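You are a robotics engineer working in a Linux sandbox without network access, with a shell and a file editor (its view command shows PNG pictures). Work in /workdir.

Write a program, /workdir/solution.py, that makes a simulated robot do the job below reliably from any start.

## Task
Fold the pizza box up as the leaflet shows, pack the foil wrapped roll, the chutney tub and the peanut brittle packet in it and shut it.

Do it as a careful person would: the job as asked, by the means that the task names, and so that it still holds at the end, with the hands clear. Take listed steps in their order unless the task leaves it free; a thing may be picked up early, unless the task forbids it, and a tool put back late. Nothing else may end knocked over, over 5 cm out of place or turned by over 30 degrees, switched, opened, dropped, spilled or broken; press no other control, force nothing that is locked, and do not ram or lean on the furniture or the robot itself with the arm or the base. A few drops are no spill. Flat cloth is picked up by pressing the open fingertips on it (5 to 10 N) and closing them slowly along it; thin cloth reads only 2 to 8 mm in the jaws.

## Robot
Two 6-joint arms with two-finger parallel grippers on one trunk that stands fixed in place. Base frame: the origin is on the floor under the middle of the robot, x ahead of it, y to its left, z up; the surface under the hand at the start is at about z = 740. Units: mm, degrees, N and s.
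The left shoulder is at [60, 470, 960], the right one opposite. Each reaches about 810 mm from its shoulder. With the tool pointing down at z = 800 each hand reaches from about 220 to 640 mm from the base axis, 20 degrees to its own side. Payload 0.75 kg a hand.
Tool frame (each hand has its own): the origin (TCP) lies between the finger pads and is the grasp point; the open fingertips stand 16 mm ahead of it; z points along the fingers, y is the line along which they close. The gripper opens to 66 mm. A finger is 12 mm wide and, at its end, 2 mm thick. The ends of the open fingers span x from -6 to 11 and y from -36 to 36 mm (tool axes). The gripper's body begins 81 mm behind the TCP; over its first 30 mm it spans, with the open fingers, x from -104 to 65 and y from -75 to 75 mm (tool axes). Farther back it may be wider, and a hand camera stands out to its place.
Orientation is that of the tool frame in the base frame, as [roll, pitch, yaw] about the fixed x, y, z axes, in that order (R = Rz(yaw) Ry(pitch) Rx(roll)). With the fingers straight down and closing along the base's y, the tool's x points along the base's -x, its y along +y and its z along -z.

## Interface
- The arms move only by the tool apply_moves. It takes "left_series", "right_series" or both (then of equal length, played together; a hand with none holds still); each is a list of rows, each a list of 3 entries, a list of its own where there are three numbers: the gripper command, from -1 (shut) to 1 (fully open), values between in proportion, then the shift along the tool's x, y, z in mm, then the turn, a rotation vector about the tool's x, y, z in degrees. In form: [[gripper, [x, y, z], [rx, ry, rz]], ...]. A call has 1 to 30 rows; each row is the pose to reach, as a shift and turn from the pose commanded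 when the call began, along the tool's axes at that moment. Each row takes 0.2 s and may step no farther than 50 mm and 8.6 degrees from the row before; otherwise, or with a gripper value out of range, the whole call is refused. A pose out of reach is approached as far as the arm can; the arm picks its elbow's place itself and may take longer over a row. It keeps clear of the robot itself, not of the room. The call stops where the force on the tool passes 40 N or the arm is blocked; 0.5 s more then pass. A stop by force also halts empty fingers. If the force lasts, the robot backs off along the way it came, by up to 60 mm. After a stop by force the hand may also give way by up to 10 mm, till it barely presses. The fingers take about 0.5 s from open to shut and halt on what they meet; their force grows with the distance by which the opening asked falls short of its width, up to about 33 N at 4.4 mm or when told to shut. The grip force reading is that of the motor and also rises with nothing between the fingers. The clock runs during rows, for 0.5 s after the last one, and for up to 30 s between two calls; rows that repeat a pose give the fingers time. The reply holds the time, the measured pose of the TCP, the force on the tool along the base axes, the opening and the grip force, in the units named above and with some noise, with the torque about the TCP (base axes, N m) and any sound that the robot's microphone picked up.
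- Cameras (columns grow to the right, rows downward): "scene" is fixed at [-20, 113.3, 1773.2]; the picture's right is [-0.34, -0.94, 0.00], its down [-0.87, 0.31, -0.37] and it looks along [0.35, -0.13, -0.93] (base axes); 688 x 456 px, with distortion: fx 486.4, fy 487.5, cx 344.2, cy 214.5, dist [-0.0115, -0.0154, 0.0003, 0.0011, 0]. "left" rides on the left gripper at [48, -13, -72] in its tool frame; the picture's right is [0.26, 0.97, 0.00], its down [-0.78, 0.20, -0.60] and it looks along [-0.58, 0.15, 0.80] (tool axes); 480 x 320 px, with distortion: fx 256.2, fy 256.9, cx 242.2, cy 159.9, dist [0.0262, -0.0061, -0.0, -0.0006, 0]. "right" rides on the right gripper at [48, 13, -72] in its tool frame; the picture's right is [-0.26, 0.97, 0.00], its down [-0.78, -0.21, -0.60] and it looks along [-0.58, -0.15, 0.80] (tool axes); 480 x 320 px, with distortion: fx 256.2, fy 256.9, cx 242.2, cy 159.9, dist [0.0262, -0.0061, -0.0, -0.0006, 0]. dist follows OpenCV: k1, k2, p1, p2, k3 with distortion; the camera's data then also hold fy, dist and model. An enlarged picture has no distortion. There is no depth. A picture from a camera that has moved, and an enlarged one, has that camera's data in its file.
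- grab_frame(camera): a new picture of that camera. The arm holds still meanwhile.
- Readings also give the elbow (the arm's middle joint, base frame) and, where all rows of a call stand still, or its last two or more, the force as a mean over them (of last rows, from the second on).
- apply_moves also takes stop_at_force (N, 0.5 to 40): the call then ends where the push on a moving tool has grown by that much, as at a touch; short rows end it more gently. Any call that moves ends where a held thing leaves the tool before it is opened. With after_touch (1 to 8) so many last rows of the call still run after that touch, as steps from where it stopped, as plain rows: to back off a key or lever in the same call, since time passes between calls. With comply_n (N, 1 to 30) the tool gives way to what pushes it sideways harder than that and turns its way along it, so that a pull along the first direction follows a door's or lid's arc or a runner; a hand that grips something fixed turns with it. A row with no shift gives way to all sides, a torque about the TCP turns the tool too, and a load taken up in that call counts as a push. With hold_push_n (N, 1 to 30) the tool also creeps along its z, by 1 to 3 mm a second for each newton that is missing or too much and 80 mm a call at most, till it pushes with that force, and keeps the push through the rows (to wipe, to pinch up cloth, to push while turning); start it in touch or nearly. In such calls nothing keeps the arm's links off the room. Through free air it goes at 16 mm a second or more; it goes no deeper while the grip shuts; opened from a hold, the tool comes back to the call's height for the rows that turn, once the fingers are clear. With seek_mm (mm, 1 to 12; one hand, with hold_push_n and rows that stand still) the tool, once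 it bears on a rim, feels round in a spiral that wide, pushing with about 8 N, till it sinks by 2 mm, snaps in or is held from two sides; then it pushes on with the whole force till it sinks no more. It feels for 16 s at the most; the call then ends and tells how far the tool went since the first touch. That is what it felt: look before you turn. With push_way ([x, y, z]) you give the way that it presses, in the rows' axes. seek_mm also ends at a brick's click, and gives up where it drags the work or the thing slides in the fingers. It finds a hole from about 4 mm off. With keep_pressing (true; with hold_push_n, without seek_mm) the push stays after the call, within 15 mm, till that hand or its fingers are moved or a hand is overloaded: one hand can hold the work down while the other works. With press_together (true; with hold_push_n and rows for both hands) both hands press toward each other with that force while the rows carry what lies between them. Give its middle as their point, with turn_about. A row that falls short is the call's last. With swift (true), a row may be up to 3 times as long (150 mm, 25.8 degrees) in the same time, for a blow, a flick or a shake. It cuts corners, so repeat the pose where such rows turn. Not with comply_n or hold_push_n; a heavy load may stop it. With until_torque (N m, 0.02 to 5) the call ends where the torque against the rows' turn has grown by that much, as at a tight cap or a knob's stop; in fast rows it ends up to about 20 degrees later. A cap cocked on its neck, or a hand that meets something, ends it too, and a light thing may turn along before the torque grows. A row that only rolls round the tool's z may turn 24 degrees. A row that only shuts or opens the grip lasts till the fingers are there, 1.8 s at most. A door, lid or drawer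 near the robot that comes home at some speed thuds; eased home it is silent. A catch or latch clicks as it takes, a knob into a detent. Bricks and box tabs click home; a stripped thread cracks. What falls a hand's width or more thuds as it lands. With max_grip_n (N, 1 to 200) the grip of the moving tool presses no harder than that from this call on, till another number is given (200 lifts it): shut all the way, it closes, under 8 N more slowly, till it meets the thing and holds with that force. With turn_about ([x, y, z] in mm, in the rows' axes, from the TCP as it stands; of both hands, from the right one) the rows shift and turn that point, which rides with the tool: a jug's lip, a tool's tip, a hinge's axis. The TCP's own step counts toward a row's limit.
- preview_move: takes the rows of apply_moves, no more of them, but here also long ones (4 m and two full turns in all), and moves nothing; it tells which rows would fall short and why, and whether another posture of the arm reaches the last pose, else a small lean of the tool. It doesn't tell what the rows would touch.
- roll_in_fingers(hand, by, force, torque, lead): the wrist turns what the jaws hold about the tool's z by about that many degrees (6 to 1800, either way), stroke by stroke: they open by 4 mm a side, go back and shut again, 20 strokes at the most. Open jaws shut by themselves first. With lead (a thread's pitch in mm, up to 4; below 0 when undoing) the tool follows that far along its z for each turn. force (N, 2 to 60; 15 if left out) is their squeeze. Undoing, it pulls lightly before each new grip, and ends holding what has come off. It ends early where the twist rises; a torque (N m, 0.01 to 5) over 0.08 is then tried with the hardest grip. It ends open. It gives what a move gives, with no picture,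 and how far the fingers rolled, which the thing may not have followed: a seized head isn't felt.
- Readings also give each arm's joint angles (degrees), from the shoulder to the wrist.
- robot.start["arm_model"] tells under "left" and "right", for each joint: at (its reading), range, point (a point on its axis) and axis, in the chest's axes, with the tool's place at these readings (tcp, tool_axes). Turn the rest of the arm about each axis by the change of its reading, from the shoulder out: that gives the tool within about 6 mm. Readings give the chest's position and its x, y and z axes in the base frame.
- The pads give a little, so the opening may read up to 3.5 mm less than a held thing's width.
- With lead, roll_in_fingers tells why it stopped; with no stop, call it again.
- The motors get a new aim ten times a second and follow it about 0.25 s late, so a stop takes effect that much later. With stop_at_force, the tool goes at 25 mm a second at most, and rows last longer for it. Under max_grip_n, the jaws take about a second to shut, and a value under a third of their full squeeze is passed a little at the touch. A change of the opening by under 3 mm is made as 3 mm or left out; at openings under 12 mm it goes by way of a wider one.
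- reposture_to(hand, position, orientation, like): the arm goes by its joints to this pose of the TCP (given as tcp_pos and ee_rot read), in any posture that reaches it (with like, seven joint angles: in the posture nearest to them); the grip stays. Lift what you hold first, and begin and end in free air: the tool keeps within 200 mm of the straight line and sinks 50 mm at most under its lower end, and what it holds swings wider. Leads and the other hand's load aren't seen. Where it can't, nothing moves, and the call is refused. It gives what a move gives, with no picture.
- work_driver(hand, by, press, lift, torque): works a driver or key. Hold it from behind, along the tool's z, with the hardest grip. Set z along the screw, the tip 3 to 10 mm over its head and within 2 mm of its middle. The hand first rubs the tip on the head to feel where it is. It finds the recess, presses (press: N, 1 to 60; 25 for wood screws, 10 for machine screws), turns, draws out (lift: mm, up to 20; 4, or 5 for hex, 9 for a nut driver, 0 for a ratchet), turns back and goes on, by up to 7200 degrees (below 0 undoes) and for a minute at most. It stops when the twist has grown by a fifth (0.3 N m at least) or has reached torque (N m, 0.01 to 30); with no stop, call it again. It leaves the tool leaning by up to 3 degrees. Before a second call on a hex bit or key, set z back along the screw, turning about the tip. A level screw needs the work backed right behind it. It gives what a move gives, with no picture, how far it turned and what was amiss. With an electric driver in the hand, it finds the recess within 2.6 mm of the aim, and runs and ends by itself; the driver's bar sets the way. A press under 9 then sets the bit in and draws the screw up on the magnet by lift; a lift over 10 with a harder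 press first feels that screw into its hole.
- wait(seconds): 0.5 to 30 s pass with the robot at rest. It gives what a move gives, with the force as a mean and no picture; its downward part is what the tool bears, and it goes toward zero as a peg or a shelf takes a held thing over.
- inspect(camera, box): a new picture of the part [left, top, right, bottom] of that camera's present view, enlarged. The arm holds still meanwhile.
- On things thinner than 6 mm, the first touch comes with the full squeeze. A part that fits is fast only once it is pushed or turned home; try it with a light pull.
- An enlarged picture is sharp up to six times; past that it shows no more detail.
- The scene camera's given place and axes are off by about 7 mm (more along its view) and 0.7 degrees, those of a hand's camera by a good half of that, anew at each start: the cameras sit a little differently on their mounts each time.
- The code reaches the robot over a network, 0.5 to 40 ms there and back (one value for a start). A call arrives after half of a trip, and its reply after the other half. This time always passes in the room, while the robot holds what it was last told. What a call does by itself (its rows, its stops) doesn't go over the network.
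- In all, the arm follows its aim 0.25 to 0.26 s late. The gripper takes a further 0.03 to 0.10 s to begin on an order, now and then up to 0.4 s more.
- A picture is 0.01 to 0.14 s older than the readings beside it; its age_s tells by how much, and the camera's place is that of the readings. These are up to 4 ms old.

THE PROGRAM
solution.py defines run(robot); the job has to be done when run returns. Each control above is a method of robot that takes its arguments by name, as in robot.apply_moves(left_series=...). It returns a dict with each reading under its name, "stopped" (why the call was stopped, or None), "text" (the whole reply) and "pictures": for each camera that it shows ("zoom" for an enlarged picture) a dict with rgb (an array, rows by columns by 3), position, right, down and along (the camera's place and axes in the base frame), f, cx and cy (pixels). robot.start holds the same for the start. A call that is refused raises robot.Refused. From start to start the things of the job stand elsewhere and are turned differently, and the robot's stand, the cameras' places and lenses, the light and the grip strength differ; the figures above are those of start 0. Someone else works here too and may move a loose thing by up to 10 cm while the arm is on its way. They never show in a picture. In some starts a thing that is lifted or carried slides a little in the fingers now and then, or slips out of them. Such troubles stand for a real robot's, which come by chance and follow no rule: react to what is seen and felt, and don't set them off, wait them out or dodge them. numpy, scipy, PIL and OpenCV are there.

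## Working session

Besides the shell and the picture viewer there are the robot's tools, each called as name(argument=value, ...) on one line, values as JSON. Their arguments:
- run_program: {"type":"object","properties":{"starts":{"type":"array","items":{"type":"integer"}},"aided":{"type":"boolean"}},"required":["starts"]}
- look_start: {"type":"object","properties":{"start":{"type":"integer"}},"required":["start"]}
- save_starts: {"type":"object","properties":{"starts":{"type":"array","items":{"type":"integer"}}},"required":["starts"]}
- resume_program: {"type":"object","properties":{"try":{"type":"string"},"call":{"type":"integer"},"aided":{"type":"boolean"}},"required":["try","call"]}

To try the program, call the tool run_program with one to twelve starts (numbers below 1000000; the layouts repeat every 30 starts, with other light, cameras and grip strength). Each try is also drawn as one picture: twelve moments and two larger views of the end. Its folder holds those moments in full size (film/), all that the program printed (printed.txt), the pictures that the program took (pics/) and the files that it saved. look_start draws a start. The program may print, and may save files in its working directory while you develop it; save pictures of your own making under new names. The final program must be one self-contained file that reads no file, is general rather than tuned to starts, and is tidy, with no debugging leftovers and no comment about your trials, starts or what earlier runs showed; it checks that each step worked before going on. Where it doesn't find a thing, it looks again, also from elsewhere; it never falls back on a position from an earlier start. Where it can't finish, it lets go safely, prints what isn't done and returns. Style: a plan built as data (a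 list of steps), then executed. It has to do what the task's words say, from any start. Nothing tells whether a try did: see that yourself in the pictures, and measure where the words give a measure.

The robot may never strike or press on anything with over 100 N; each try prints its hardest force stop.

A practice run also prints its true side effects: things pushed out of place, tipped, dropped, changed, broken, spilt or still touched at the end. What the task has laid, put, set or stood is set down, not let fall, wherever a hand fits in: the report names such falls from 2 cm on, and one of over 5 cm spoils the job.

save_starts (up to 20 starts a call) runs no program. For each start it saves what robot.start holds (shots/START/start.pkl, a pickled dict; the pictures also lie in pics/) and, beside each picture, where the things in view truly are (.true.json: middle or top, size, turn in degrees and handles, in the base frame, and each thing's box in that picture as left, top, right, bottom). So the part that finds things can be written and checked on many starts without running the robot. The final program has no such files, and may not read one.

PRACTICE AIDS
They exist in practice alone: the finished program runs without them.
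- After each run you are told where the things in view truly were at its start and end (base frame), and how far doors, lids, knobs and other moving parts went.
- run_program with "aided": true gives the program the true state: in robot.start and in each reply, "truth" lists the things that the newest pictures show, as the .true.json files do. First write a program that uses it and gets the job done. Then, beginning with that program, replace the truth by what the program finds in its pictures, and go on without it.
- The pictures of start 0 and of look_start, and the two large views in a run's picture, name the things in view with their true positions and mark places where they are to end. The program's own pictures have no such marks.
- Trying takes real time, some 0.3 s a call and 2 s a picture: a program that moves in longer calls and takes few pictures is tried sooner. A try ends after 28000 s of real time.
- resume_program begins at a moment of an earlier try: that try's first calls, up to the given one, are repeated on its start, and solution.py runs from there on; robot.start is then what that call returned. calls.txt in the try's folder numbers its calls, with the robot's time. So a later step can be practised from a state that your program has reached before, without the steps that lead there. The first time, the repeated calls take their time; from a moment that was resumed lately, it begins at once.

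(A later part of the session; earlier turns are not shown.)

```bash
cd /workdir && sed -n 1540,2001p solution.py
```

```text
        """A picture of the table about a point, by the left hand's camera; or None."""
        return self.view_from("left", point, spin(X, -10) @ spin(Z, -30) @ DOWN, 320)

    def search(self, item):
        """Look for an item with the hand's camera: where it was last, where something like it shows, then all over."""
        glimpse = spot(item, self.overview, self.belief.eye(self.overview), roughly=True)
        likely = [where for where in (self.last_seen.get(item), glimpse) if where is not None]
        for i, place in enumerate(likely + [pose((x, y, TABLE)) for x, y in SEARCH]):
            view = self.glance(place[:3, 3])
            where = view and spot(item, view, self.belief.eye(view))
            if view and where is None and i < len(likely):
                where = spot(item, view, self.belief.eye(view), True, place)
            if where is not None:
                self.rest("left")
                self.last_seen[item] = where
                return where
        raise Trouble(f"the {item.name} is not in sight")

    def locate(self, item):
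        """Where an item is, and where the others are that the scene camera shows."""
        found = self.survey()
        self.last_seen.update(found)
        return found.pop(item) if item in found else self.search(item), found

    def obstacles(self, others):
        """Points along the raised edges of the box and the upper edges of the other items."""
        edges = apply(self.belief.box, placed_edges(panel_poses(self.belief.angles))[0])
        tops = [footprint(item, pose(item.size[2] * Z) @ where) for item, where in others.items()]
        return np.vstack([edges[edges[:, 2] > TABLE + 15]]
                         + [np.linspace(a, b, 24) for top in tops for a, b in zip(top, np.roll(top, 1, 0))])

    def can_take(self, hand, goal, spare=8):
        """Whether a hand gets down to a hold, even if that lies so many mm farther out than was seen."""
        return self.can(hand, goal, pose(70 * Z - spare * self.homeward(hand, goal)) @ goal)

    def way_to_carry(self, item, where, others, targets, most_lean):
        """The plainest way, with room for the fingers, for the left hand to take an item to one of the targets."""
        obstacles, breadth = self.obstacles(others), item.size[1]
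        takes = product(holds(most_lean), (min(JAW, breadth + 22), breadth + 10), alike(item, where))
        for hold, opening, option in sorted(takes, key=lambda t: -min(4, clearance(t[2] @ t[0], t[1], obstacles))):
            if self.can_take("left", option @ hold):
                for target in targets:
                    if (gap(option, target)[1] < 110 and clearance(target @ hold, breadth + 6, obstacles) > 0
                            and self.can("left", *[blend(option, target, t) @ hold for t in (0, 0.5, 1)])):
                        return Way("left", option, hold, opening, target, False)
        return None

    def way_to_pull(self, item, where):
        """A way for either hand to take an item that lies far out by its near end and slide it nearer."""
        end, pull = (item.size[0] - item.size[1]) / 2 * X, pose(80 * unit(vec(300, 250, where[2, 3]) - where[:3, 3]))
        for spare, skew, hand, hold, option in product((12, 0), (0, 30, -30), HANDS, holds(40), alike(item, where)):
            hold = pose(end, spin(Z, skew)) @ hold
            if self.can_take(hand, option @ hold, spare) and self.can(hand, option @ hold, pull @ option @ hold):
                return Way(hand, option, hold, JAW, pull @ option, True)
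        return None

    def look_at(self, item, way):
        """The item's pose as the hand's camera sees it from just above the hold, turned as little as may be."""
        where, held = way.where, (way.where @ way.hold)[:3, :3]
        steep = spin(held[:, 1], 15) @ aim(-Z, held[:, 0])
        for R, distance, roughly in ((held, 200, False), (spin(Z, 15) @ steep, 250, False), (steep, 220, True)):
            view = self.view_from(way.hand, where[:3, 3] + 15 * Z, R, distance)
            seen = view and spot(item, view, self.belief.eye(view), roughly, where)
            if seen is not None:
                options = [pose(seen[:3, 3], where[:3, :3])] if item is TUB else alike(item, seen)
                return min(options, key=lambda option: gap(option, where)[1])
        raise Trouble(f"the {item.name} is not where it was")

    def perch(self, item, where):
        """The pose of an item that may have come to rest on something: where the lines of sight to it cross."""
        views = [self.view_from("left", where[:3, 3] + 30 * Z, spin(Z, turn) @ DOWN, 260) for turn in (-30, -120)]
        self.rest("left")
        lines = []
        for view in filter(None, views + [self.overview]):
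            eye = self.belief.eye(view)
            seen = spot(item, view, eye, roughly=True, near=where)
            if seen is not None:
                slope = (seen - eye)[:2, 3] / (eye[2, 3] - TABLE - item.level)
                lines.append(np.c_[np.eye(2), slope, seen[:2, 3]])
        if len(lines) < 2:
            return where
        lines = np.vstack(lines)
        x, y, rise = np.linalg.lstsq(lines[:, :3], lines[:, 3], rcond=None)[0]
        return pose((x, y, TABLE + rise - 5), where[:3, :3]) if rise > 15 else where

    def route(self, start, way):
        """Poses for an item on its way: low, but over the box's walls where it comes near them."""
        end = pose((start - way.target)[2, 3] * Z) @ way.target
        stops = [blend(start, end, share) for share in np.linspace(0, 1, 9)]
        near = [self.locked and gap(stop, self.belief.box)[0] < 185 for stop in stops]
        heights = [8 if way.sliding else 68 if any(near[max(0, i - 1):i + 2]) else 32 for i in range(len(stops))]
        return [pose(height * Z) @ stop for height, stop in zip(heights, stops)] + [pose(12 * Z) @ way.target]

    def carry(self, item, way):
        """Take an item and set it down at its target."""
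        hand, hold, seen = way.hand, way.hold, self.look_at(item, way)
        if gap(seen, way.where)[0] > 25:
            raise Trouble(f"the {item.name} has been moved")
        self.go(hand, To(pose(60 * Z) @ seen @ hold, way.opening), To(seen @ hold @ pose(-25 * Z)), max_grip_n=GENTLE)
        self.settle(hand)
        self.go(hand, To(seen @ hold), To(), pace=8)
        if self.miss(hand)[2] > 7:
            raise Trouble(f"a finger has landed on something beside the {item.name}")
        self.settle(hand, 2)
        self.astray.add(item)
        sink = 18 * abs(hold[2, 1])
        if sink > 1:        # tilted jaws have room to go lower as they narrow
            hold = pose(-sink * Z) @ hold
            self.go(hand, To(seen @ hold, item.size[1] + 8))
        self.go(hand, To(jaw=0), To(), To())
        if not item.size[2] - 6 < self.width(hand) < item.size[1] + 5 + 12 * way.sliding:
            raise Trouble(f"the fingers missed the {item.name}")
        self.held = Held(hand, seen @ hold, self.width(hand))
        self.go(hand, *[To(stop @ hold) for stop in self.route(seen, way)], pace=20, carrying=True)
        self.settle(hand, 2, carrying=True)
        self.set_down(way.target @ hold)
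        self.astray.discard(item)
        self.last_seen[item] = pose((*way.target[:2, 3], TABLE), way.target[:3, :3])
        self.rest(hand)

    def set_down(self, goal):
        hand = self.held.hand
        self.go(hand, To(pose(-1 * Z) @ goal), To(), pace=4, carrying=True)
        if not self.is_holding():
            raise Trouble("what was carried has slipped from the fingers")
        self.go(hand, To(jaw=self.held.width + 10), To(), To(), To())
        self.held = None
        self.go(hand, self.drawn_back(hand, 25), pace=10)
        self.go(hand, self.raised(hand, 0, 0, 50))

    def is_holding(self):
        return self.width(self.held.hand) > self.held.width - 8

    def from_shoulder(self, points):
        return np.linalg.norm(points[..., :2] - self.chains["left"].points[1][:2], axis=-1)

    def parking_places(self, item, where, others, views):
        """Free places beside the working place, with room for fingers beside every item; the nearest first."""
        step, found = 4.0, []
        free = np.any([is_table(*view.from_above(self.belief.eye(view), TABLE, step)) for view in views], axis=0)
        free, taken = free.astype(np.uint8), [(footprint(other, place, 0, 14), 0) for other, place in others.items()]
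        for corners, is_free in [(footprint(item, where, 16, 16), 1)] + taken:
            cv2.fillConvexPoly(free, cells(corners, step).round().astype(np.int32), is_free)
        for room, turn in product((30, 18), range(0, 90 if item is TUB else 180, 45)):
            lying = pose(R=spin(Z, turn))
            corners = footprint(item, lying, room if item is TUB else 10, room)[:, 1::-1] / step + 25
            stencil = cv2.fillConvexPoly(np.zeros((51, 51), np.uint8), corners.round().astype(np.int32), 1)
            points = places(cv2.erode(free, stencil, borderValue=0), step)
            aside = np.any(points + footprint(item, lying).min(0)[:2] - 6 > PARKED, axis=1)
            points = points[aside & (points[:, 0] > 270) & (self.from_shoulder(points) < HANDY - 15)]
            if len(points):
                costs = np.linalg.norm(points - where[:2, 3], axis=1) + 10 * (30 - room)
                costs += 500 * (self.from_shoulder(points) > 550)
                found.append((costs.min(), *points[costs.argmin()], turn))
        return [place for _, x, y, turn in sorted(found)
                for place in turned(pose((x, y, TABLE)), range(turn, turn + 360, 90 if item is TUB else 180))]

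    def park(self, item, where, others):
        """Put an item aside. One that lies too far out is pulled nearer; if the scene camera shows no room for it,
        the hand's camera looks for more."""
        def way_aside(*views):
            targets = self.parking_places(item, where, others, [self.overview, *filter(None, views)])
            return self.way_to_carry(item, where, others, targets, 40)

        way = way_aside()
        if not way and self.from_shoulder(where[:3, 3]) > HANDY:
            way = self.way_to_pull(item, where)
        way = way or way_aside(*[self.glance(vec(x, y, TABLE)) for x, y in SEARCH[1:4]])
        if not way:
            raise Trouble(f"there is no way to put the {item.name} aside")
        self.carry(item, way)

    def clear_away(self, item):
        """See to it that an item lies outside the working place and within easy reach."""
        for last in (False, True):
            where, others = self.locate(item)
            aside = np.any(footprint(item, where).min(0)[:2] + 6 * last > PARKED)
            if aside and self.from_shoulder(where[:3, 3]) < HANDY:
                return True
            if not last:
                self.park(item, where, others)
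        return False

    def is_packed(self, item, where):
        inside = apply(inv(self.belief.box), footprint(item, where, *[-8 * (item is TUB)] * 2))
        return np.all(inside[:, :2] > (-72, -78)) and np.all(inside[:, :2] < (72, 75))

    def pack(self, item):
        """Put an item in its space. One that is perched on something, or lies awkwardly, is first put aside."""
        self.place_box("lid")
        where, others = self.locate(item)
        if item in self.astray:
            where = self.perch(item, where)
        x, y, turn = SPACES[item]
        spaces = turned(self.belief.box @ pose((x, y, CARD)), (turn, turn + 180))
        way = where[2, 3] < TABLE + 1 and self.way_to_carry(item, where, others, spaces, 15)
        if not way:
            self.park(item, where, others)
            return False
        self.carry(item, way)
        self.look()
        if not self.is_packed(item, self.search(item)):
            self.astray.add(item)
        return item not in self.astray

    # ------------------------------------------------------------ the box

    def place_box(self, work):
        """Bring the box to where the hands have room for the work: between the robot's plate and the leaflet."""
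        station, across, along = BERTHS[work]
        (least, x, most), (low, y, high) = np.array([across, along]) + self.leeway[:2, None]
        if work.startswith("far"):
            most = min(most, self.leaflet_foot(y + FOLDS[work].station - 110, y + FOLDS[work].station + 30) - 160)
        target = pose((min(x, most - 7), y, TABLE))
        for _ in range(5):
            B, turn = self.belief.box, abs(np.degrees(self.belief.x[Belief.BOX][5]))
            if least <= apply(B, station * Y)[0] <= most and low <= B[1, 3] <= high and turn < 5:
                return True
            if self.locked:
                self.slide_by_front("left", target)
            else:
                self.drag("right", blend(B, target, min(1, 45 / max(1, turn))))
            self.rest(*HANDS)
            self.look(shift=30)
        raise Trouble("the box does not slide into place")

    def move_on(self):
        """Slide the box to where the left hand reaches its lid."""
        return all(self.clear_away(item) for item in ITEMS) and self.place_box("near wing")

    def start_edge(self, name):
        edge = EDGES[name]
        for pinch in edge.pinches:
            if self.angle(name) >= edge.enough:
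                break
            self.place_box(name)
            self.foresee({name: (self.angle(name) + 8, 10)})
            self.lift_edge(name, pinch)
            self.look((edge.hand, self.crease_y(name)))
        return self.angle(name) >= edge.enough

    def crease_y(self, name):
        return PANELS[name][1][1] * 1.08 or EDGES[name].station

    def fold_up(self, name):
        if not self.start_edge(name):
            return False
        fold = FOLDS[name]
        self.place_box(name)
        self.pin("left", *fold.pin)
        self.look(shift=3)
        self.foresee(*[{name: angle} for angle in (fold.rest, self.angle(name), 35, 60)])
        self.press_over("right", name)
        self.rest("right")
        self.unpin("left")
        self.rest("left")
        self.look(("right", self.crease_y(name)))
        return self.angle(name) > fold.rest - 7

    def fold_ears(self, end):
        hand, (spot, lean) = ("left", ((0, -28), 20)) if end == "front" else ("right", ((0, 45), 45))
        ears = {s: f"{SIDES[s]} {end} ear" for s in SIDES}
        self.place_box("ears")
        self.pin(OTHER[hand], spot, lean)
        self.look(shift=3)
        sides = {name + " side": (self.angle(name + " side"), 3) for name in SIDES.values()}
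        self.foresee(*[{ears[1]: (far, 4), ears[-1]: (near, 4), **sides}
                       for far, near in product((85, 5, 45), repeat=2)])
        for s, ear in ears.items():
            if self.angle(ear) < 70:
                self.fold_ear(hand, s)
        self.rest(hand)
        self.unpin(OTHER[hand])
        self.rest(OTHER[hand])
        self.look((hand, SIDE[hand] * 105))
        return min(self.angle(ear) for ear in ears.values()) > 70

    def bend_front(self):
        """Give the creases of the front wall and its inner wall a lasting bend."""
        self.place_box("front")
        if self.angle("front") < 5:
            self.pin("right", (0, -28), 20)
            self.look(shift=3)
            inner = self.angle("inner")
            self.foresee(dict(front=20, inner=max(inner, 20)), dict(front=(1, 2), inner=inner),
                         dict(front=35, inner=inner))
            self.loosen_front("left")
            self.rest("left")
            self.unpin("right")
            self.rest("right")
            self.look()
        if self.angle("front") >= 5 and self.angle("inner") < 70:
            self.foresee(*[dict(front=8, top=(2, 2), inner=inner) for inner in (83, 55, self.angle("inner"))])
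            self.pin("right", (0, 102), 45, 0)
            self.curl_inner("left")
            self.rest("left")
            self.unpin("right")
            self.rest("right")
            self.look(("left", 150))
        return self.angle("front") >= 5 and self.angle("inner") >= 70

    def front_up(self):
        self.place_box("front")
        self.pin("right", (0, -28), 20)
        self.look(shift=3)
        self.foresee(dict(front=49), dict(front=self.angle("front")), dict(front=28))
        self.raise_front("left")
        self.look(("left", 120), 3)
        self.unpin("right")
        self.rest("right")
        return self.angle("front") > 38

    def lock_front(self):
        if self.angle("front") < 85:
            self.heard = ""
        if not self.has_clicked():
            self.place_box("front")
            self.look(shift=3)
            self.foresee({name: (angle, 0.5) for name, angle in TRAY.items()}, dict(front=55, top=40, inner=90),
                         dict(front=50, top=(5, 4), inner=85))
            self.hold_sides("right")
            self.roll_front("left")
            self.unpin("right")
            self.press_rim("right")
            self.rest("right")
            self.go("left", To(jaw=30), To(push=FREE), To(), self.raised("left", 0, 0, 70))
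        self.look(("left", 100))
        self.locked = self.has_clicked() and self.angle("front") > 85
        return self.locked

    def back_up(self):
        self.place_box("lid")
        self.pin("left", (0, 10), 20)
        self.look(shift=3)
        if self.angle("back") < 12:
            self.foresee(dict(back=18, lid=(-1, 2)), dict(back=(0, 1), lid=(0, 1)))
            self.lift_lid("right")
            self.rest("right")
            self.look(shift=3)
        if self.angle("back") >= 12:
            self.foresee(dict(back=42, lid=(0, 4)), dict(back=self.angle("back")))
            self.push_lid("right", LID_UP)
            self.dwell()
            self.go("right", *[self.on_lid("right", back, 2) for back in (70, 50, 38)], pace=14)
            self.go("right", self.on_lid("right", 38, 2, -350), self.raised("right", 0, -90, 90))
            self.rest("right")
        self.unpin("left")
        self.rest("left")
        self.look(shift=3)
        return self.angle("back") > 30

    def shut(self):
        self.place_box("lid")
        self.hold_rim("left")
        self.look(shift=3)
        ajar = [dict(back=back, lid=lid, flap=self.angle("flap"))
                for back, lid in ((53, 57), (48, 34), (self.angle("back"), self.angle("lid")))]
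        self.foresee(dict(back=(90, 1), lid=(62, 4)), *ajar)
        self.push_lid("right", LID_UP + LID_DOWN if self.angle("lid") < 40 else LID_AGAIN)
        self.go("left", To(push=FREE), self.raised("left", 0, 0, 5), pace=8)
        self.go("left", self.raised("left", 0, 70, 10), self.raised("left", 0, 180, 140))
        self.look(shift=4)
        self.foresee(dict(back=(88, 2), lid=(92, 3), flap=(88, 1)), *ajar, dict(back=85, lid=75, flap=(90, 3)))
        self.tuck_flap()
        self.rest(*HANDS)
        self.dwell(5)
        self.look(("left", 40))
        return self.is_shut()

    def is_shut(self):
        return self.angle("back") > 83 and self.angle("back") + self.angle("lid") > 176

    def seat_tabs(self):
        """The front wall's tabs ease up in their slots as the box is handled; press them home."""
        seated = self.seat_rim("left")
        self.rest("left")
        self.look(shift=3)
        return seated

    def finish(self):
        if not self.is_shut() and not self.shut():
            return False
        self.foresee(*[dict(back=(back, 2), lid=(lid, 3)) for back, lid in ((88, 92), (85, 75), (53, 57))])
        return self.seat_tabs() and self.is_shut()

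    def put_back(self):
        hand, taken_at, _ = self.held
        self.go(hand, self.raised(hand, 0, 0, taken_at[2, 3] + 68 - self.goal(hand)[2, 3]),
                To(pose(68 * Z) @ taken_at), To(pose(10 * Z) @ taken_at), pace=16)
        self.set_down(taken_at)

    def withdraw(self):
        """After trouble: put back what is held, let go of the card and clear the hands."""
        try:
            if self.held and self.is_holding():
                self.put_back()
        finally:
            self.held = None
            for hand in HANDS[::-1]:
                if self.goal(hand)[2, 3] < TABLE + 150:
                    opened = To(jaw=min(JAW, self.width(hand) + 12), push=FREE)
                    self.go(hand, opened, To(), self.drawn_back(hand, 70), pace=14)
                self.rest(hand)


Step = namedtuple("Step", "what do arguments tries")
PLAN = [
    Step("find the blank", Worker.find_blank, (), 3),
    Step("check the arms against the cameras", Worker.calibrate, ([(60, 0), (90, 25), (0, 10)],), 3),
    *[Step(f"put the {item.name} out of the way", Worker.clear_away, (item,), 7) for item in ITEMS],
    Step("slide the blank into place", Worker.place_box, ("inner",), 6),
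    Step("check the arms at the working place", Worker.calibrate, ([(90, 35), (140, 10), (0, 25)],), 3),
    Step("loosen the inner wall", Worker.start_edge, ("inner",), 3),
    Step("fold the near side up", Worker.fold_up, ("near side",), 4),
    Step("fold the far side up", Worker.fold_up, ("far side",), 4),
    Step("turn the back ears in", Worker.fold_ears, ("back",), 3),
    Step("turn the front ears in", Worker.fold_ears, ("front",), 3),
    Step("bend the creases of the front wall", Worker.bend_front, (), 4),
    Step("fold the front wall up", Worker.front_up, (), 3),
    Step("fold the inner wall down into its slots", Worker.lock_front, (), 4),
    Step("slide the box on", Worker.move_on, (), 5),
    Step("press the tabs home", Worker.seat_tabs, (), 3),
    Step("fold the near wing in", Worker.fold_up, ("near wing",), 4),
    Step("fold the far wing in", Worker.fold_up, ("far wing",), 4),
    Step("fold the flap in", Worker.fold_up, ("flap",), 4),
    Step("press the tabs home again", Worker.seat_tabs, (), 3),
    Step("fold the back wall up", Worker.back_up, (), 3),
    *[Step(f"pack the {item.name}", Worker.pack, (item,), 6) for item in ITEMS],
    Step("shut the lid", Worker.shut, (), 4),
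    Step("press the shut box's tabs home", Worker.finish, (), 3),
]


def attempt(worker, step):
    """Make a step's attempts; gives None if one worked, else what went wrong last."""
    worker.leeway, mishaps = np.zeros(3), (Trouble, worker.robot.Refused)
    for _ in range(step.tries):
        try:
            if step.do(worker, *step.arguments):
                return None
            trouble = "it did not come out right"
        except mishaps as error:
            trouble = str(error)
            if isinstance(error, OutOfReach):
                worker.leeway += 10 * error.remedy
            try:
                worker.withdraw()
                worker.look(shift=30)
            except mishaps as error:
                trouble += f"; then {error}"
    return trouble


def run(robot):
    worker = Worker(robot)
    for i, step in enumerate(PLAN):
        trouble = attempt(worker, step)
        if trouble:
            print(f"Could not {step.what}: {trouble}.")
            print("Not done:", "; ".join(left.what for left in PLAN[i:]))
            return
    print("The box is folded, packed and shut.")
```

```bash
cd /workdir && ls runs | head -20; ls tmp | head -80; ls runs/001*/pics runs/002*/pics 2>/dev/null | head -40
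```

```text
003_start14
004_start11
005_start28
006_start12
006_start28
007_start28
008_start28
009_start28
010_start28
011_start21
011_start4
012_start28
013_start28
014_start28
015_start28
016_start28
017_start28
018_start28
019_start28
020_start28
a.png
b.png
body.py
calls.py
d_fold_032.py
d_fold_063.py
drags.py
e1.py
e2.py
e3.py
ends.py
err1.py
exp_063.py
ffit.py
ffit2.py
fing.py
fing2.py
fit1.py
geo.py
grips.py
lift.py
m0.png
m1.png
m2.png
mask.py
mounts.py
packed.png
reach.py
rect.py
rect2.py
reg_a.pkl
reg_b.pkl
rest.py
rest2.py
rim.py
rollmask.py
sat.py
seq.py
servo.py
servo2.py
shut.png
sp0.pkl
sp1.pkl
spotreg.py
spots.py
st.py
stiff.py
t146.py
top.py
top2.py
v.png
```

```bash
cd /workdir && ls runs/003_start14/pics runs/004_start11/pics runs/005_start28/pics | head -60; python3 - <<'E'
import cv2,glob
for f in sorted(glob.glob('runs/00[345]*/pics/*.png')):
    print(f, cv2.imread(f).shape)
E
```

```text
runs/003_start14/pics:
000_left.json
000_left.png
000_right.json
000_right.png
000_scene.json
000_scene.png
002_scene.json
002_scene.png
003_zoom.json
003_zoom.png
004_zoom.json
004_zoom.png
005_zoom.json
005_zoom.png
006_zoom.json
006_zoom.png
007_zoom.json
007_zoom.png
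008_zoom.json
008_zoom.png
009_zoom.json
009_zoom.png
010_zoom.json
010_zoom.png

runs/004_start11/pics:
000_left.json
000_left.png
000_right.json
000_right.png
000_scene.json
000_scene.png
004_zoom.json
004_zoom.png
005_zoom.json
005_zoom.png
007_zoom.json
007_zoom.png
008_zoom.json
008_zoom.png
010_zoom.json
010_zoom.png
011_zoom.json
011_zoom.png
014_zoom.json
014_zoom.png
015_zoom.json
015_zoom.png
017_zoom.json
017_zoom.png
018_zoom.json
018_zoom.png
020_zoom.json
020_zoom.png
021_zoom.json
021_zoom.png
022_right.json
022_right.png
024_right.json
runs/003_start14/pics/000_left.png (320, 480, 3)
runs/003_start14/pics/000_right.png (320, 480, 3)
runs/003_start14/pics/000_scene.png (456, 688, 3)
runs/003_start14/pics/002_scene.png (456, 688, 3)
runs/003_start14/pics/003_zoom.png (452, 688, 3)
runs/003_start14/pics/004_zoom.png (452, 688, 3)
runs/003_start14/pics/005_zoom.png (452, 688, 3)
runs/003_start14/pics/006_zoom.png (452, 688, 3)
runs/003_start14/pics/007_zoom.png (452, 688, 3)
runs/003_start14/pics/008_zoom.png (452, 688, 3)
runs/003_start14/pics/009_zoom.png (452, 688, 3)
runs/003_start14/pics/010_zoom.png (452, 688, 3)
runs/004_start11/pics/000_left.png (320, 480, 3)
runs/004_start11/pics/000_right.png (320, 480, 3)
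runs/004_start11/pics/000_scene.png (456, 688, 3)
runs/004_start11/pics/004_zoom.png (452, 688, 3)
runs/004_start11/pics/005_zoom.png (452, 688, 3)
runs/004_start11/pics/007_zoom.png (452, 688, 3)
runs/004_start11/pics/008_zoom.png (452, 688, 3)
runs/004_start11/pics/010_zoom.png (452, 688, 3)
runs/004_start11/pics/011_zoom.png (452, 688, 3)
runs/004_start11/pics/014_zoom.png (452, 688, 3)
runs/004_start11/pics/015_zoom.png (452, 688, 3)
runs/004_start11/pics/017_zoom.png (452, 688, 3)
runs/004_start11/pics/018_zoom.png (452, 688, 3)
runs/004_start11/pics/020_zoom.png (452, 688, 3)
runs/004_start11/pics/021_zoom.png (452, 688, 3)
runs/004_start11/pics/022_right.png (320, 480, 3)
runs/004_start11/pics/024_right.png (320, 480, 3)
runs/004_start11/pics/025_zoom.png (452, 688, 3)
runs/005_start28/pics/000_left.png (320, 480, 3)
runs/005_start28/pics/000_right.png (320, 480, 3)
runs/005_start28/pics/000_scene.png (456, 688, 3)
runs/005_start28/pics/002_left.png (320, 480, 3)
runs/005_start28/pics/007_left.png (320, 480, 3)
runs/005_start28/pics/012_left.png (320, 480, 3)
runs/005_start28/pics/020_left.png (320, 480, 3)
runs/005_start28/pics/023_right.png (320, 480, 3)
runs/005_start28/pics/032_zoom.png (452, 688, 3)
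runs/005_start28/pics/033_right.png (320, 480, 3)
runs/005_start28/pics/040_right.png (320, 480, 3)
runs/005_start28/pics/052_right.png (320, 480, 3)
runs/005_start28/pics/053_zoom.png (452, 688, 3)
```

```bash
cd /workdir && python3 - <<'E'
import cv2,glob,numpy as np
fs=sorted(glob.glob('runs/004_start11/pics/*_zoom.png'))
A=[cv2.resize(cv2.imread(f),(390,256)) for f in fs][:12]
for a,f in zip(A,fs): cv2.putText(a,f.split('/')[-1],(4,20),0,.6,(0,0,255),2)
while len(A)%4: A.append(np.zeros_like(A[0]))
cv2.imwrite('tmp/a.png',np.vstack([np.hstack(A[i:i+4]) for i in range(0,len(A),4)]))
E
```

```text
(no output)
```

View /workdir/tmp/a.png

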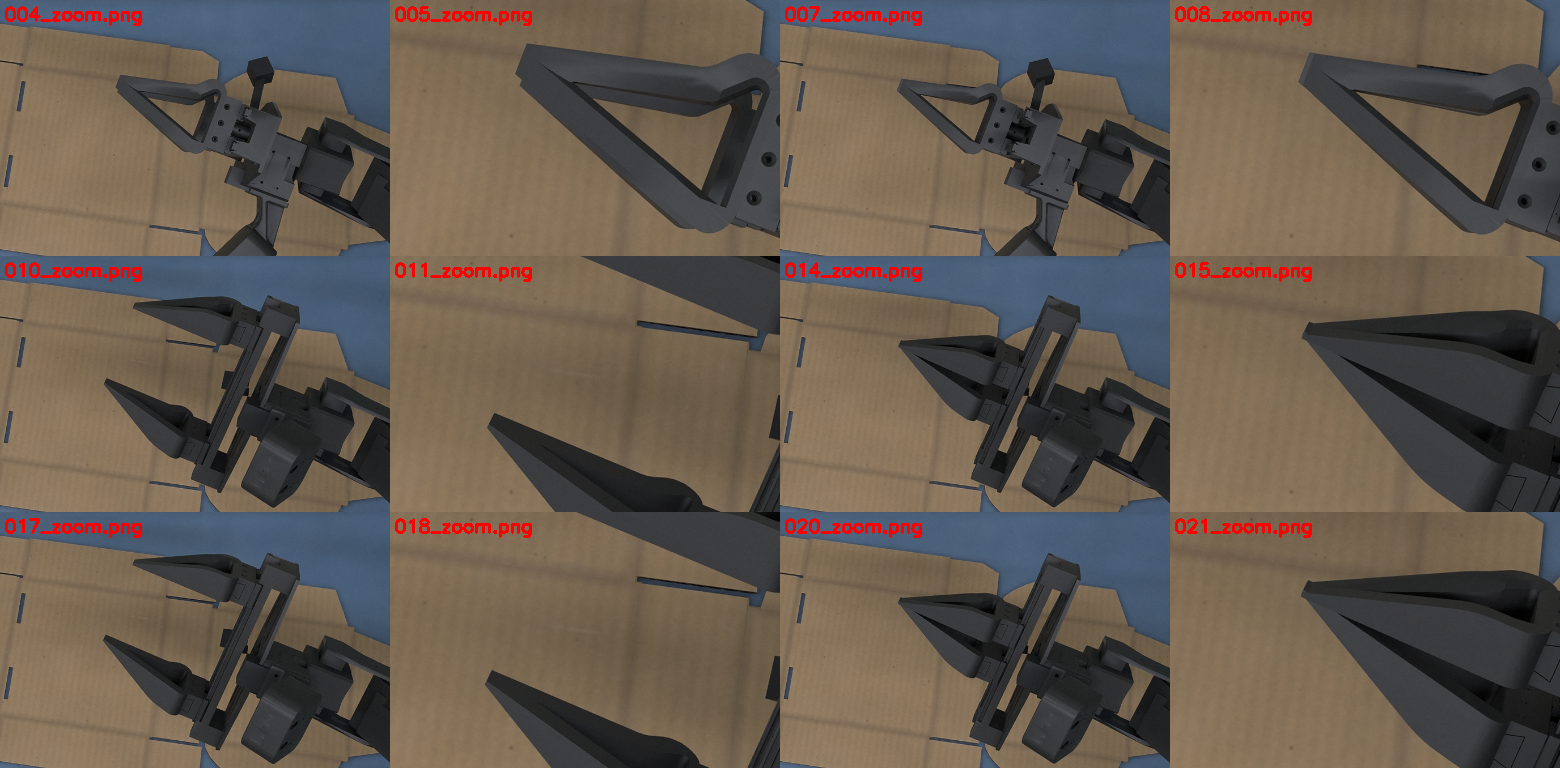

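```bash
cd /workdir && python3 - <<'E'
import cv2,glob,numpy as np
fs=sorted(glob.glob('runs/003_start14/pics/*_zoom.png'))
A=[cv2.resize(cv2.imread(f),(390,256)) for f in fs][:12]
for a,f in zip(A,fs): cv2.putText(a,f.split('/')[-1],(4,20),0,.6,(0,0,255),2)
while len(A)%4: A.append(np.zeros_like(A[0]))
cv2.imwrite('tmp/a.png',np.vstack([np.hstack(A[i:i+4]) for i in range(0,len(A),4)]))
E
ls /workdir /workdir/runs | head -50
```

```text
/workdir:
__pycache__
bak
dry.py
ed.py
exp.py
final.sh
lg.sh
lib.py
mk.sh
mont.py
ov.py
pics
runs
shots
sl.sh
solution.py
src
start0
tmp
tspot.py
x.sh

/workdir/runs:
003_start14
004_start11
005_start28
006_start12
006_start28
007_start28
008_start28
009_start28
010_start28
011_start21
011_start4
012_start28
013_start28
014_start28
015_start28
016_start28
017_start28
018_start28
019_start28
020_start28
021_start28
022_start28
023_start28
024_start28
025_start28
```

View /workdir/tmp/a.png

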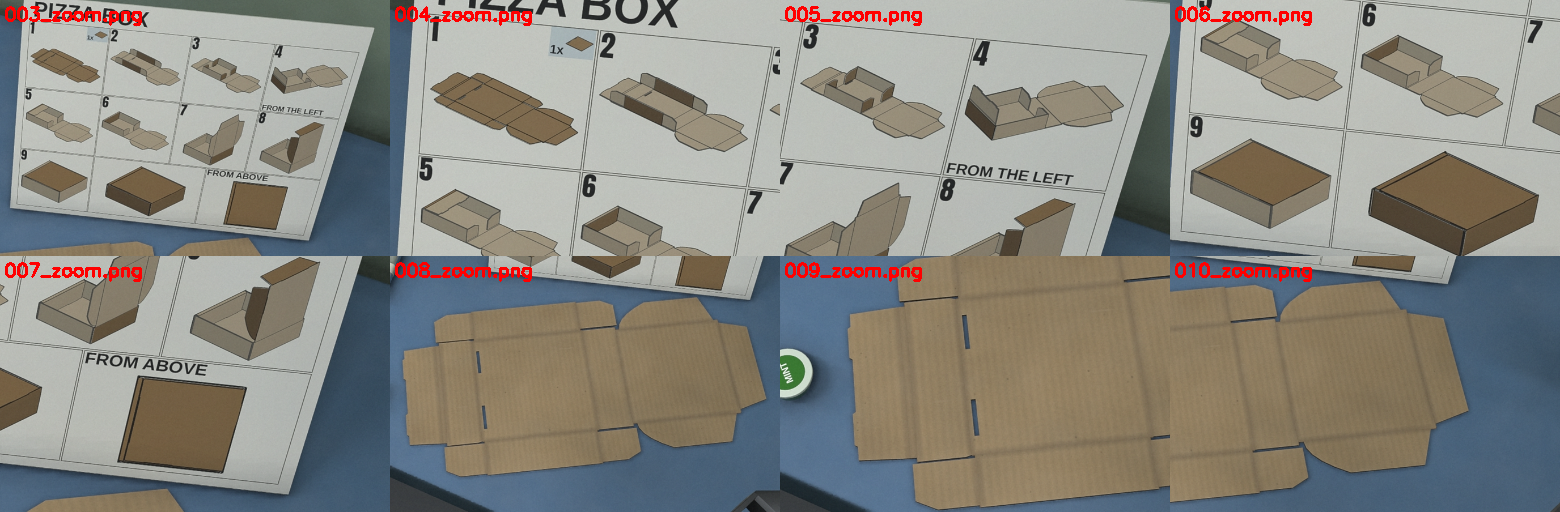

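```bash
cd /workdir
cat x.sh mk.sh sl.sh; cat src/dev.py; cat exp.py; cat ed.py mont.py; ls runs/132_start186 | head -70 | tr '\n' ' '; grep "==" runs/132_start186/log.txt | cut -c1-150
```

```text
# usage: x.sh first last [state] [most] [tips]
cd /workdir; S=None; [ -n "$3" ] && [ "$3" != "-" ] && S="'$3'"
printf "\ndef main(robot):\n    DEV['most']=${4:-1}; DEV['tips']=${5:-1}\n    job(robot,$1,$2,state=$S)\n" > exp.py; sh mk.sh
cd /workdir; cat src/[a-c]_*.py $(ls src/d_*.py src/e_*.py 2>/dev/null) src/dev.py ${1:-exp.py} > solution.py; python3 -m py_compile solution.py
cd /workdir; for d in $(ls -d runs/* | tail -${1:-1}); do echo $d; grep -E "^== [0-9]+\.[2-9]|TROUBLE|FAILED|DONE|enough|END|Error|File|CLEAR.* -?[0-9] at" $d/log.txt | cut -c1-170; done

# ---- dev helpers
import pickle, os
np.set_printoptions(precision=1,suppress=True,linewidth=200)
TN={'right side':'near side','left side':'far side','front wall':'front','wall top':'top','inner wall':'inner','back wall':'back','lid':'lid','right front ear':'near front ear','left front ear':'far front ear','right back ear':'near back ear','left back ear':'far back ear','left lid wing':'far wing','right lid wing':'near wing','lid flap':'flap'}
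def short(n): return ''.join(w[0] for w in n.split()) if ' ' in n else n
def truth(r):
    t=r.get('truth'); t=t['things'] if isinstance(t,dict) else t
    return {o['name']:o for o in t or []}
LASTA={}; DEV={}
def tru(r):
    T=truth(r); s=''
    if 'pizza box' in T: b=T['pizza box']; s=f"{I(b['centre'])} {(b['yaw'])%360-180:.0f} t{b['tilt']} "
    if s==LASTA.get('box'): s=''
    else: LASTA['box']=s
    for k,v in TN.items():
        if 'pizza box '+k in T and abs(T['pizza box '+k]['now']-LASTA.get(v,0))>1.5: LASTA[v]=T['pizza box '+k]['now']; s+=f"{short(v)}={LASTA[v]:.0f} "
    return s
def LOG(*a):
    with open('log.txt','a') as f: print(*a,file=f)
class Rec:
    def __init__(s,robot): s.robot=robot; s.start=robot.start; s.Refused=robot.Refused; s.calls=[]; s.n=0; s.time=0; s.seen={}
    def __getattr__(s,name):
        def f(**kw):
            r=getattr(s.robot,name)(**kw); s.n+=1; s.time=r.get('time_s') or s.time
            if r.get('truth'): s.seen=truth(r)
            s.calls.append((name,kw,{k:v for k,v in r.items() if k!='pictures'}))
            if r.get('stopped'): LOG('STOP',s.n,r['stopped'][:110])
            extra=[l for l in r['text'].split('\n') if not l.startswith(('left_','right_','chest','time_s','taken','left joints','right joints')) and 'times; it has' not in l and not l.startswith('stop')]
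            if extra: LOG('TEXT',s.n,extra)
            return r
        return f
def est(b):
    x=b.belief.x[Belief.BOX]; return f"est {x[:3]} {np.degrees(x[5]):.1f} "+' '.join(f"{short(k)}={v:.0f}" for k,v in b.belief.angles.items() if abs(v)>1)
def overlay(belief,view,k=1):
    im=cv2.resize(view.rgb[...,::-1],None,fx=k,fy=k,interpolation=cv2.INTER_CUBIC); M=inv(belief.eye(view))@belief.box
    for (n,v),T in zip(PANELS.items(),panel_poses(belief.angles).values()):
        for poly in [v[3]]+(SLOTS if n=='floor' else []):
            poly=np.array(poly); P=np.vstack([np.linspace(a,b,12) for a,b in zip(poly,np.roll(poly,-1,0))])
            Q=apply(M@T,np.c_[P,np.full(len(P),CARD)]); ok=(Q[:,2]>10)&(np.linalg.norm(Q[:,:2],axis=1)<1.5*Q[:,2]); uv=(view.pixels(Q)+.5)*k-.5
            for i in range(0,len(P)-1):
                if ok[i] and ok[i+1]: cv2.line(im,tuple((uv[i]*16).astype(int).tolist()),tuple((uv[i+1]*16).astype(int).tolist()),(0,255,0),1,cv2.LINE_AA,4)
    return im
def pack_(o):
    if type(o).__name__ in KL: return ('@',type(o).__name__,pack_({k:v for k,v in o.__dict__.items() if k not in('robot','smooth','tones','tint','outline')}))
    if isinstance(o,set): return {i.name for i in o}
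    if isinstance(o,dict): return {getattr(k,'name',k):pack_(v) for k,v in o.items() if k!='pictures'}
    return o
def unpack_(o):
    if isinstance(o,tuple) and len(o)==3 and isinstance(o[0],str) and o[0]=='@': c=globals()[o[1]]; x=c.__new__(c); x.__dict__.update(unpack_(o[2])); return review(x) if o[1]=='View' else x
    if isinstance(o,dict): return {k:unpack_(v) for k,v in o.items()}
    return o
KL=('Body','Folder','Worker','Packer','Arm','Chain','Belief','View')
def save(b,name):
    pickle.dump((pack_(b),b.robot.n),open(name+'.pkl','wb')); LOG('saved',name,'at call',b.robot.n)
def load(robot,path,cls=None):
    d,n=pickle.load(open('/workdir/runs/'+path+'.pkl','rb')); b=unpack_(d); b.robot=robot; robot.n=n
    if cls: b.__class__=cls
    b.outcomes=[]; b.last_seen={i:v for i in ITEMS for k,v in getattr(b,'last_seen',{}).items() if k==i.name}; b.astray={i for i in ITEMS if i.name in DEV.get('astray',getattr(b,'astray',set()))}; b.leeway=np.zeros(3)
    if not hasattr(b,'rests'): b.rests=dict(ASIDE)
    for a in b.arms.values(): a.rough=getattr(a,'rough',False)
    return b
def review(v):
    pic=dict(rgb=v.rgb,f=v.f,fy=v.K[1,1],cx=v.K[0,2],cy=v.K[1,2],dist=v.dist,right=v.given[:3,0],down=v.given[:3,1],along=v.given[:3,2],position=v.given[:3,3])
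    w=View(v.camera,pic); w.q,w.width=v.q,v.width; return w
class Enough(Exception): pass
def run(robot):
    r=Rec(robot); import time; t=time.time()
    try: main(r)
    except Enough: LOG('enough')
    except Exception:
        import traceback; LOG('\n'.join(l for l in traceback.format_exc().split('\n') if l.startswith('  File') or not l.startswith(' ')))
    LOG('END sim',r.time,'real %.0f cpu %.0f'%(time.time()-t,time.process_time()))
    pickle.dump(r.calls,open('calls.pkl','wb'))
def job(robot,first=0,last=99,state=None):
    w=load(robot,state,Worker) if state else Worker(robot)
    for i,step in enumerate(PLAN):
        if first<=i<=last:
            t=attempt(w,step)
            if t: LOG('FAILED',step.what,t); print('FAILED',step.what); return w
    LOG('DONE call',robot.n); pickle.dump((pack_(w),robot.n),open(f's{last+1}.pkl','wb')); return w
def begin(b,step):
    i=PLAN.index(step); n=DEV.setdefault('try',{}); n[i]=n.get(i,0)+1
    LOG(f'== {i}.{n[i]} {step.what} (call {b.robot.n}, {b.robot.time:.0f}s)'); pickle.dump((pack_(b),b.robot.n),open(f's{i}'+(f'_{n[i]}' if n[i]>1 else '')+'.pkl','wb'))
    if n[i]>DEV.get('most',9): raise Enough
def note(*a): LOG(*a)
def troubled(b,e): LOG('TROUBLE',b.robot.n,str(e)[:150])
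def verr(b):
    T=b.robot.seen; bel=b.belief; x=bel.x[bel.BOX]; s=f'{I(x[:2])},{np.degrees(x[5]):.0f}'
    if 'pizza box' in T: o=T['pizza box']; s+=f" e{I(x[:2]-o['centre'][:2])},{np.degrees(x[5])-(o['yaw']%360-180):.0f}"
    for k,v in TN.items():
        t=T.get('pizza box '+k,{}).get('now'); a=bel.angles[v]; old=DEV.get('a'+v,(0,0))
        if abs(a-old[0])>2 or t is not None and abs(t-old[1])>2: DEV['a'+v]=(a,old[1] if t is None else t); s+=f" {short(v)}={a:.0f}"+('' if t is None else f'/{t:.0f}')
    return s
def dump(b,name,**k):
    if DEV.get('dump',1): pickle.dump(pack_(dict(k,chains=b.chains,truth=b.robot.seen,after=(b.belief.x,b.belief.P))),open(f'{name}{b.robot.n}.pkl','wb'))
def looked(b,views,before,guesses,results):
    LOG(b.robot.n,'look',' '.join('/'.join('%.0f'%(100*f) for f in r[1]) for r in results),verr(b)); dump(b,'look',views=dict(enumerate(views)),before=before,guesses=guesses)
def calibrated(b,view,before,fit,fingers):
    bel=b.belief; h=view.camera; rel=lambda: apply(inv(bel.box)@b.tool(h),TIP); p=rel(); x=bel.x; bel.x=before[0]; d=p-rel(); bel.x=x
    LOG(b.robot.n,'cal',h[0],'%.2f'%fit,'f%.2f'%fingers,I(p),'d',d); dump(b,'cal',views={0:view},before=before)
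def spotted(b,item,view,where,seen):
    if view is None: return LOG('no view')
    o=b.robot.seen.get(item.name); yaw=lambda P: np.degrees(np.arctan2(P[1,0],P[0,0]))
    LOG(b.robot.n,'spot',item.name[0],I(where[:2,3]),None if seen is None else f'd{I((seen-where)[:2,3])},{(yaw(seen)-yaw(where)+90)%180-90:.0f}',o and f"true {I(o['centre'])}"); DEV['ns']=DEV.get('ns',0)+1; dump(b,f'spot{DEV["ns"]}_',views={0:view},where=where)
def I(v): return ','.join(str(int(round(x))) for x in v)
def tips(b,h,tag=''):
    if not DEV.get('tips',1): return
    B=inv(b.belief.box); T=B@b.tool(h); w=b.width(h)
    LOG(b.robot.n,tag,h[0],I(apply(T,TIP+w/2*Y)),I(apply(T,TIP-w/2*Y)),'e',I(apply(T,TIP)-apply(B@b.goal(h),TIP)),'w',w,b.reply[h+'_grip_force'],'|',tru(b.reply))
def _boxpts(x0,x1,y0,y1,z0,z1,st=9):
    g=[np.linspace(a,b,max(2,int(abs(b-a)/st)+1)) for a,b in((x0,x1),(y0,y1),(z0,z1))]
    P=np.array(np.meshgrid(*g)).reshape(3,-1).T
    return P[(np.isin(P[:,0],(x0,x1)))|(np.isin(P[:,1],(y0,y1)))|(np.isin(P[:,2],(z0,z1)))]
_HB=np.vstack([_boxpts(-20,20,-78,78,-100,-72),_boxpts(20,60,-25,25,-92,-66),_boxpts(-104,-40,-22,22,-150,-100),_boxpts(-35,35,-35,35,-200,-100)])
def hand_pts(T,w):
    F=[]
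    for z in np.arange(16,-73,-8):
        hx=np.interp(z,(-45,16),(27,5)); t=np.interp(z,(-45,16),(21,2.5))
        F+=[(x+2.5*(z>0),s*(w/2+y),z) for s in(1,-1) for x in(-hx,0,hx) for y in(0,t)]
    return apply(T,np.vstack([F,_HB]))
def arm_pts(b,h,q,w):
    T,pts,_=b.chains[h].forward(q); C=b.belief.correction(h,q)
    return hand_pts(C@T,w),np.linspace(pts[2],pts[4],14)
def clear_(b,st):
    (a,fa),(c,fc)=[arm_pts(b,h,*st[h]) for h in HANDS]; ta=cKDTree(a)
    return min(ta.query(c)[0].min(),ta.query(fc)[0].min()-30,cKDTree(c).query(fa)[0].min()-30)
def watch(b,plans):
    if not DEV.get('watch',1): return
    n=max(map(len,plans.values())); worst=(99,0)
    for i in sorted(set(range(0,n,2))|{n-1}):
        st={h:(a.wanted,a.jaw) for h,a in b.arms.items()}
        st.update({h:p[min(i,len(p)-1)][:2] for h,p in plans.items()})
        if np.linalg.norm(b.chains['left'].forward(st['left'][0])[0][:3,3]-b.chains['right'].forward(st['right'][0])[0][:3,3])<330: worst=min(worst,(clear_(b,st),i))
    if worst[0]<DEV.get('clear',9): LOG('   CLEAR',b.robot.n+1,'%.0f at %d/%d'%(*worst,n))

def main(robot):
    DEV['most']=4; DEV['tips']=1
    w=load(robot,'132_start189/s25',Worker)
    real=Worker.tuck_flap
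    def first(self):
        Worker.tuck_flap=bad
        raise Trouble('forced early')
    def bad(self):
        Worker.tuck_flap=real
        B=self.belief.box; flap=self.angle('flap'); R=leaning("right", 50, False)
        self.go("left", self.tucking(64, flap, above=40)._replace(by_joints=True), self.tucking(64, flap, above=8), max_grip_n=20)
        self.go("left", self.tucking(68, flap), pace=6)
        self.go("right", self.raised("right", 0, -90, 10), To(B @ finger(R, vec(0, -115, 44)), 50))
        self.go("right", To(B @ finger(R, vec(0, -91, 44))), pace=6)
        self.go("left", self.tucking(72, 50), self.tucking(78,35), self.tucking(84,25), self.tucking(90,15), pace=5)
        self.dwell(6)
        tips(self,'left','forced')
        raise Trouble('forced')
    Worker.tuck_flap=first
    for step in PLAN[25:]:
        t=attempt(w,step)
        if t: LOG('FAILED',t); return
    LOG('DONE')
def sub(f, a, b, n=1):
    p='/workdir/src/'+f if not f.startswith('/') else f
    s=open(p).read()
    assert s.count(a)>=1, ('missing', f, a[:60])
    assert n==0 or s.count(a)==n, ('count', s.count(a), f, a[:60])
    open(p,'w').write(s.replace(a,b))
A,B,C,D,E='a_geom.py','b_vision.py','c_motion.py','d_fold.py','e_job.py'
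def between(f,a,b,new):
    s=open('/workdir/src/'+f).read(); assert s.count(a)==1,(a,s.count(a)); i=s.index(a); j=s.index(b,i+1); open('/workdir/src/'+f,'w').write(s[:i]+new+s[j:])
import sys,glob,cv2,numpy as np
# usage: mont.py run cols width idx...
run=glob.glob(f'/workdir/runs/{sys.argv[1]}*')[0]; cols=int(sys.argv[2]); W=int(sys.argv[3])
fs=sorted(glob.glob(run+'/pics/*.png'))
sel=sys.argv[4:]
if sel and sel[0] in('zoom','left','right','scene'):
    fs=[f for f in fs if f.endswith(sel[0]+'.png')]
    if len(sel)>1: fs=fs[slice(*[int(x) if x else None for x in sel[1].split(':')])]
elif sel: fs=[f for i in sel for f in fs if int(f.split('/')[-1].split('_')[0])==int(i)]
H=W*2//3; ims=[]
for f in fs:
    im=cv2.imread(f); k=min(W/im.shape[1],H/im.shape[0]); im=cv2.resize(im,None,fx=k,fy=k,interpolation=cv2.INTER_AREA if k<1 else cv2.INTER_CUBIC)
    o=np.zeros((H,W,3),np.uint8); o[:im.shape[0],:im.shape[1]]=im[:H,:W]
    o=(255*(o/255)**0.75).astype(np.uint8)
    cv2.putText(o,f.split('/')[-1][:-4],(3,14),0,0.45,(0,255,255),1); ims.append(o)
while len(ims)%cols: ims.append(np.zeros((H,W,3),np.uint8))
cv2.imwrite('/workdir/tmp/a.png',np.vstack([np.hstack(ims[i:i+cols]) for i in range(0,len(ims),cols)]))
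print(len(fs))
cal11.pkl cal112.pkl cal115.pkl cal118.pkl cal123.pkl cal126.pkl cal129.pkl cal14.pkl cal18.pkl cal21.pkl cal24.pkl cal8.pkl calls.pkl calls.txt film film.png log.txt look109.pkl look131.pkl look148.pkl look165.pkl look181.pkl look196.pkl look200.pkl look216.pkl look232.pkl look248.pkl look252.pkl look26.pkl look271.pkl look275.pkl look298.pkl look303.pkl look327.pkl look332.pkl look345.pkl look366.pkl look371.pkl look386.pkl look391.pkl look432.pkl look458.pkl look474.pkl look489.pkl look5.pkl look503.pkl look507.pkl look524.pkl look541.pkl look558.pkl look562.pkl look579.pkl look596.pkl look612.pkl look616.pkl look634.pkl look646.pkl look654.pkl look658.pkl look670.pkl look682.pkl look703.pkl look724.pkl look746.pkl look754.pkl look762.pkl look782.pkl look797.pkl look93.pkl pics == 0.1 find the blank (call 2, 2s)
== 1.1 check the arms against the cameras (call 5, 6s)
== 2.1 put the foil wrapped roll out of the way (call 26, 47s)
== 3.1 put the chutney tub out of the way (call 46, 83s)
== 4.1 put the peanut brittle packet out of the way (call 62, 107s)
== 5.1 slide the blank into place (call 82, 141s)
== 6.1 check the arms at the working place (call 109, 206s)
== 7.1 loosen the inner wall (call 131, 250s)
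== 8.1 fold the near side up (call 165, 322s)
== 9.1 fold the far side up (call 216, 436s)
== 10.1 turn the back ears in (call 271, 550s)
== 11.1 turn the front ears in (call 298, 628s)
== 12.1 bend the creases of the front wall (call 327, 712s)
== 13.1 fold the front wall up (call 366, 816s)
== 14.1 fold the inner wall down into its slots (call 390, 868s)
== 15.1 slide the box on (call 432, 954s)
== 16.1 press the tabs home (call 458, 1006s)
== 17.1 fold the near wing in (call 474, 1038s)
== 18.1 fold the far wing in (call 524, 1155s)
== 19.1 fold the flap in (call 579, 1272s)
== 20.1 press the tabs home again (call 634, 1394s)
== 21.1 fold the back wall up (call 646, 1422s)
== 22.1 pack the foil wrapped roll (call 682, 1521s)
== 23.1 pack the chutney tub (call 707, 1568s)
== 24.1 pack the peanut brittle packet (call 728, 1602s)
== 25.1 shut the lid (call 750, 1646s)
== 26.1 press the shut box's tabs home (call 782, 1728s)
```

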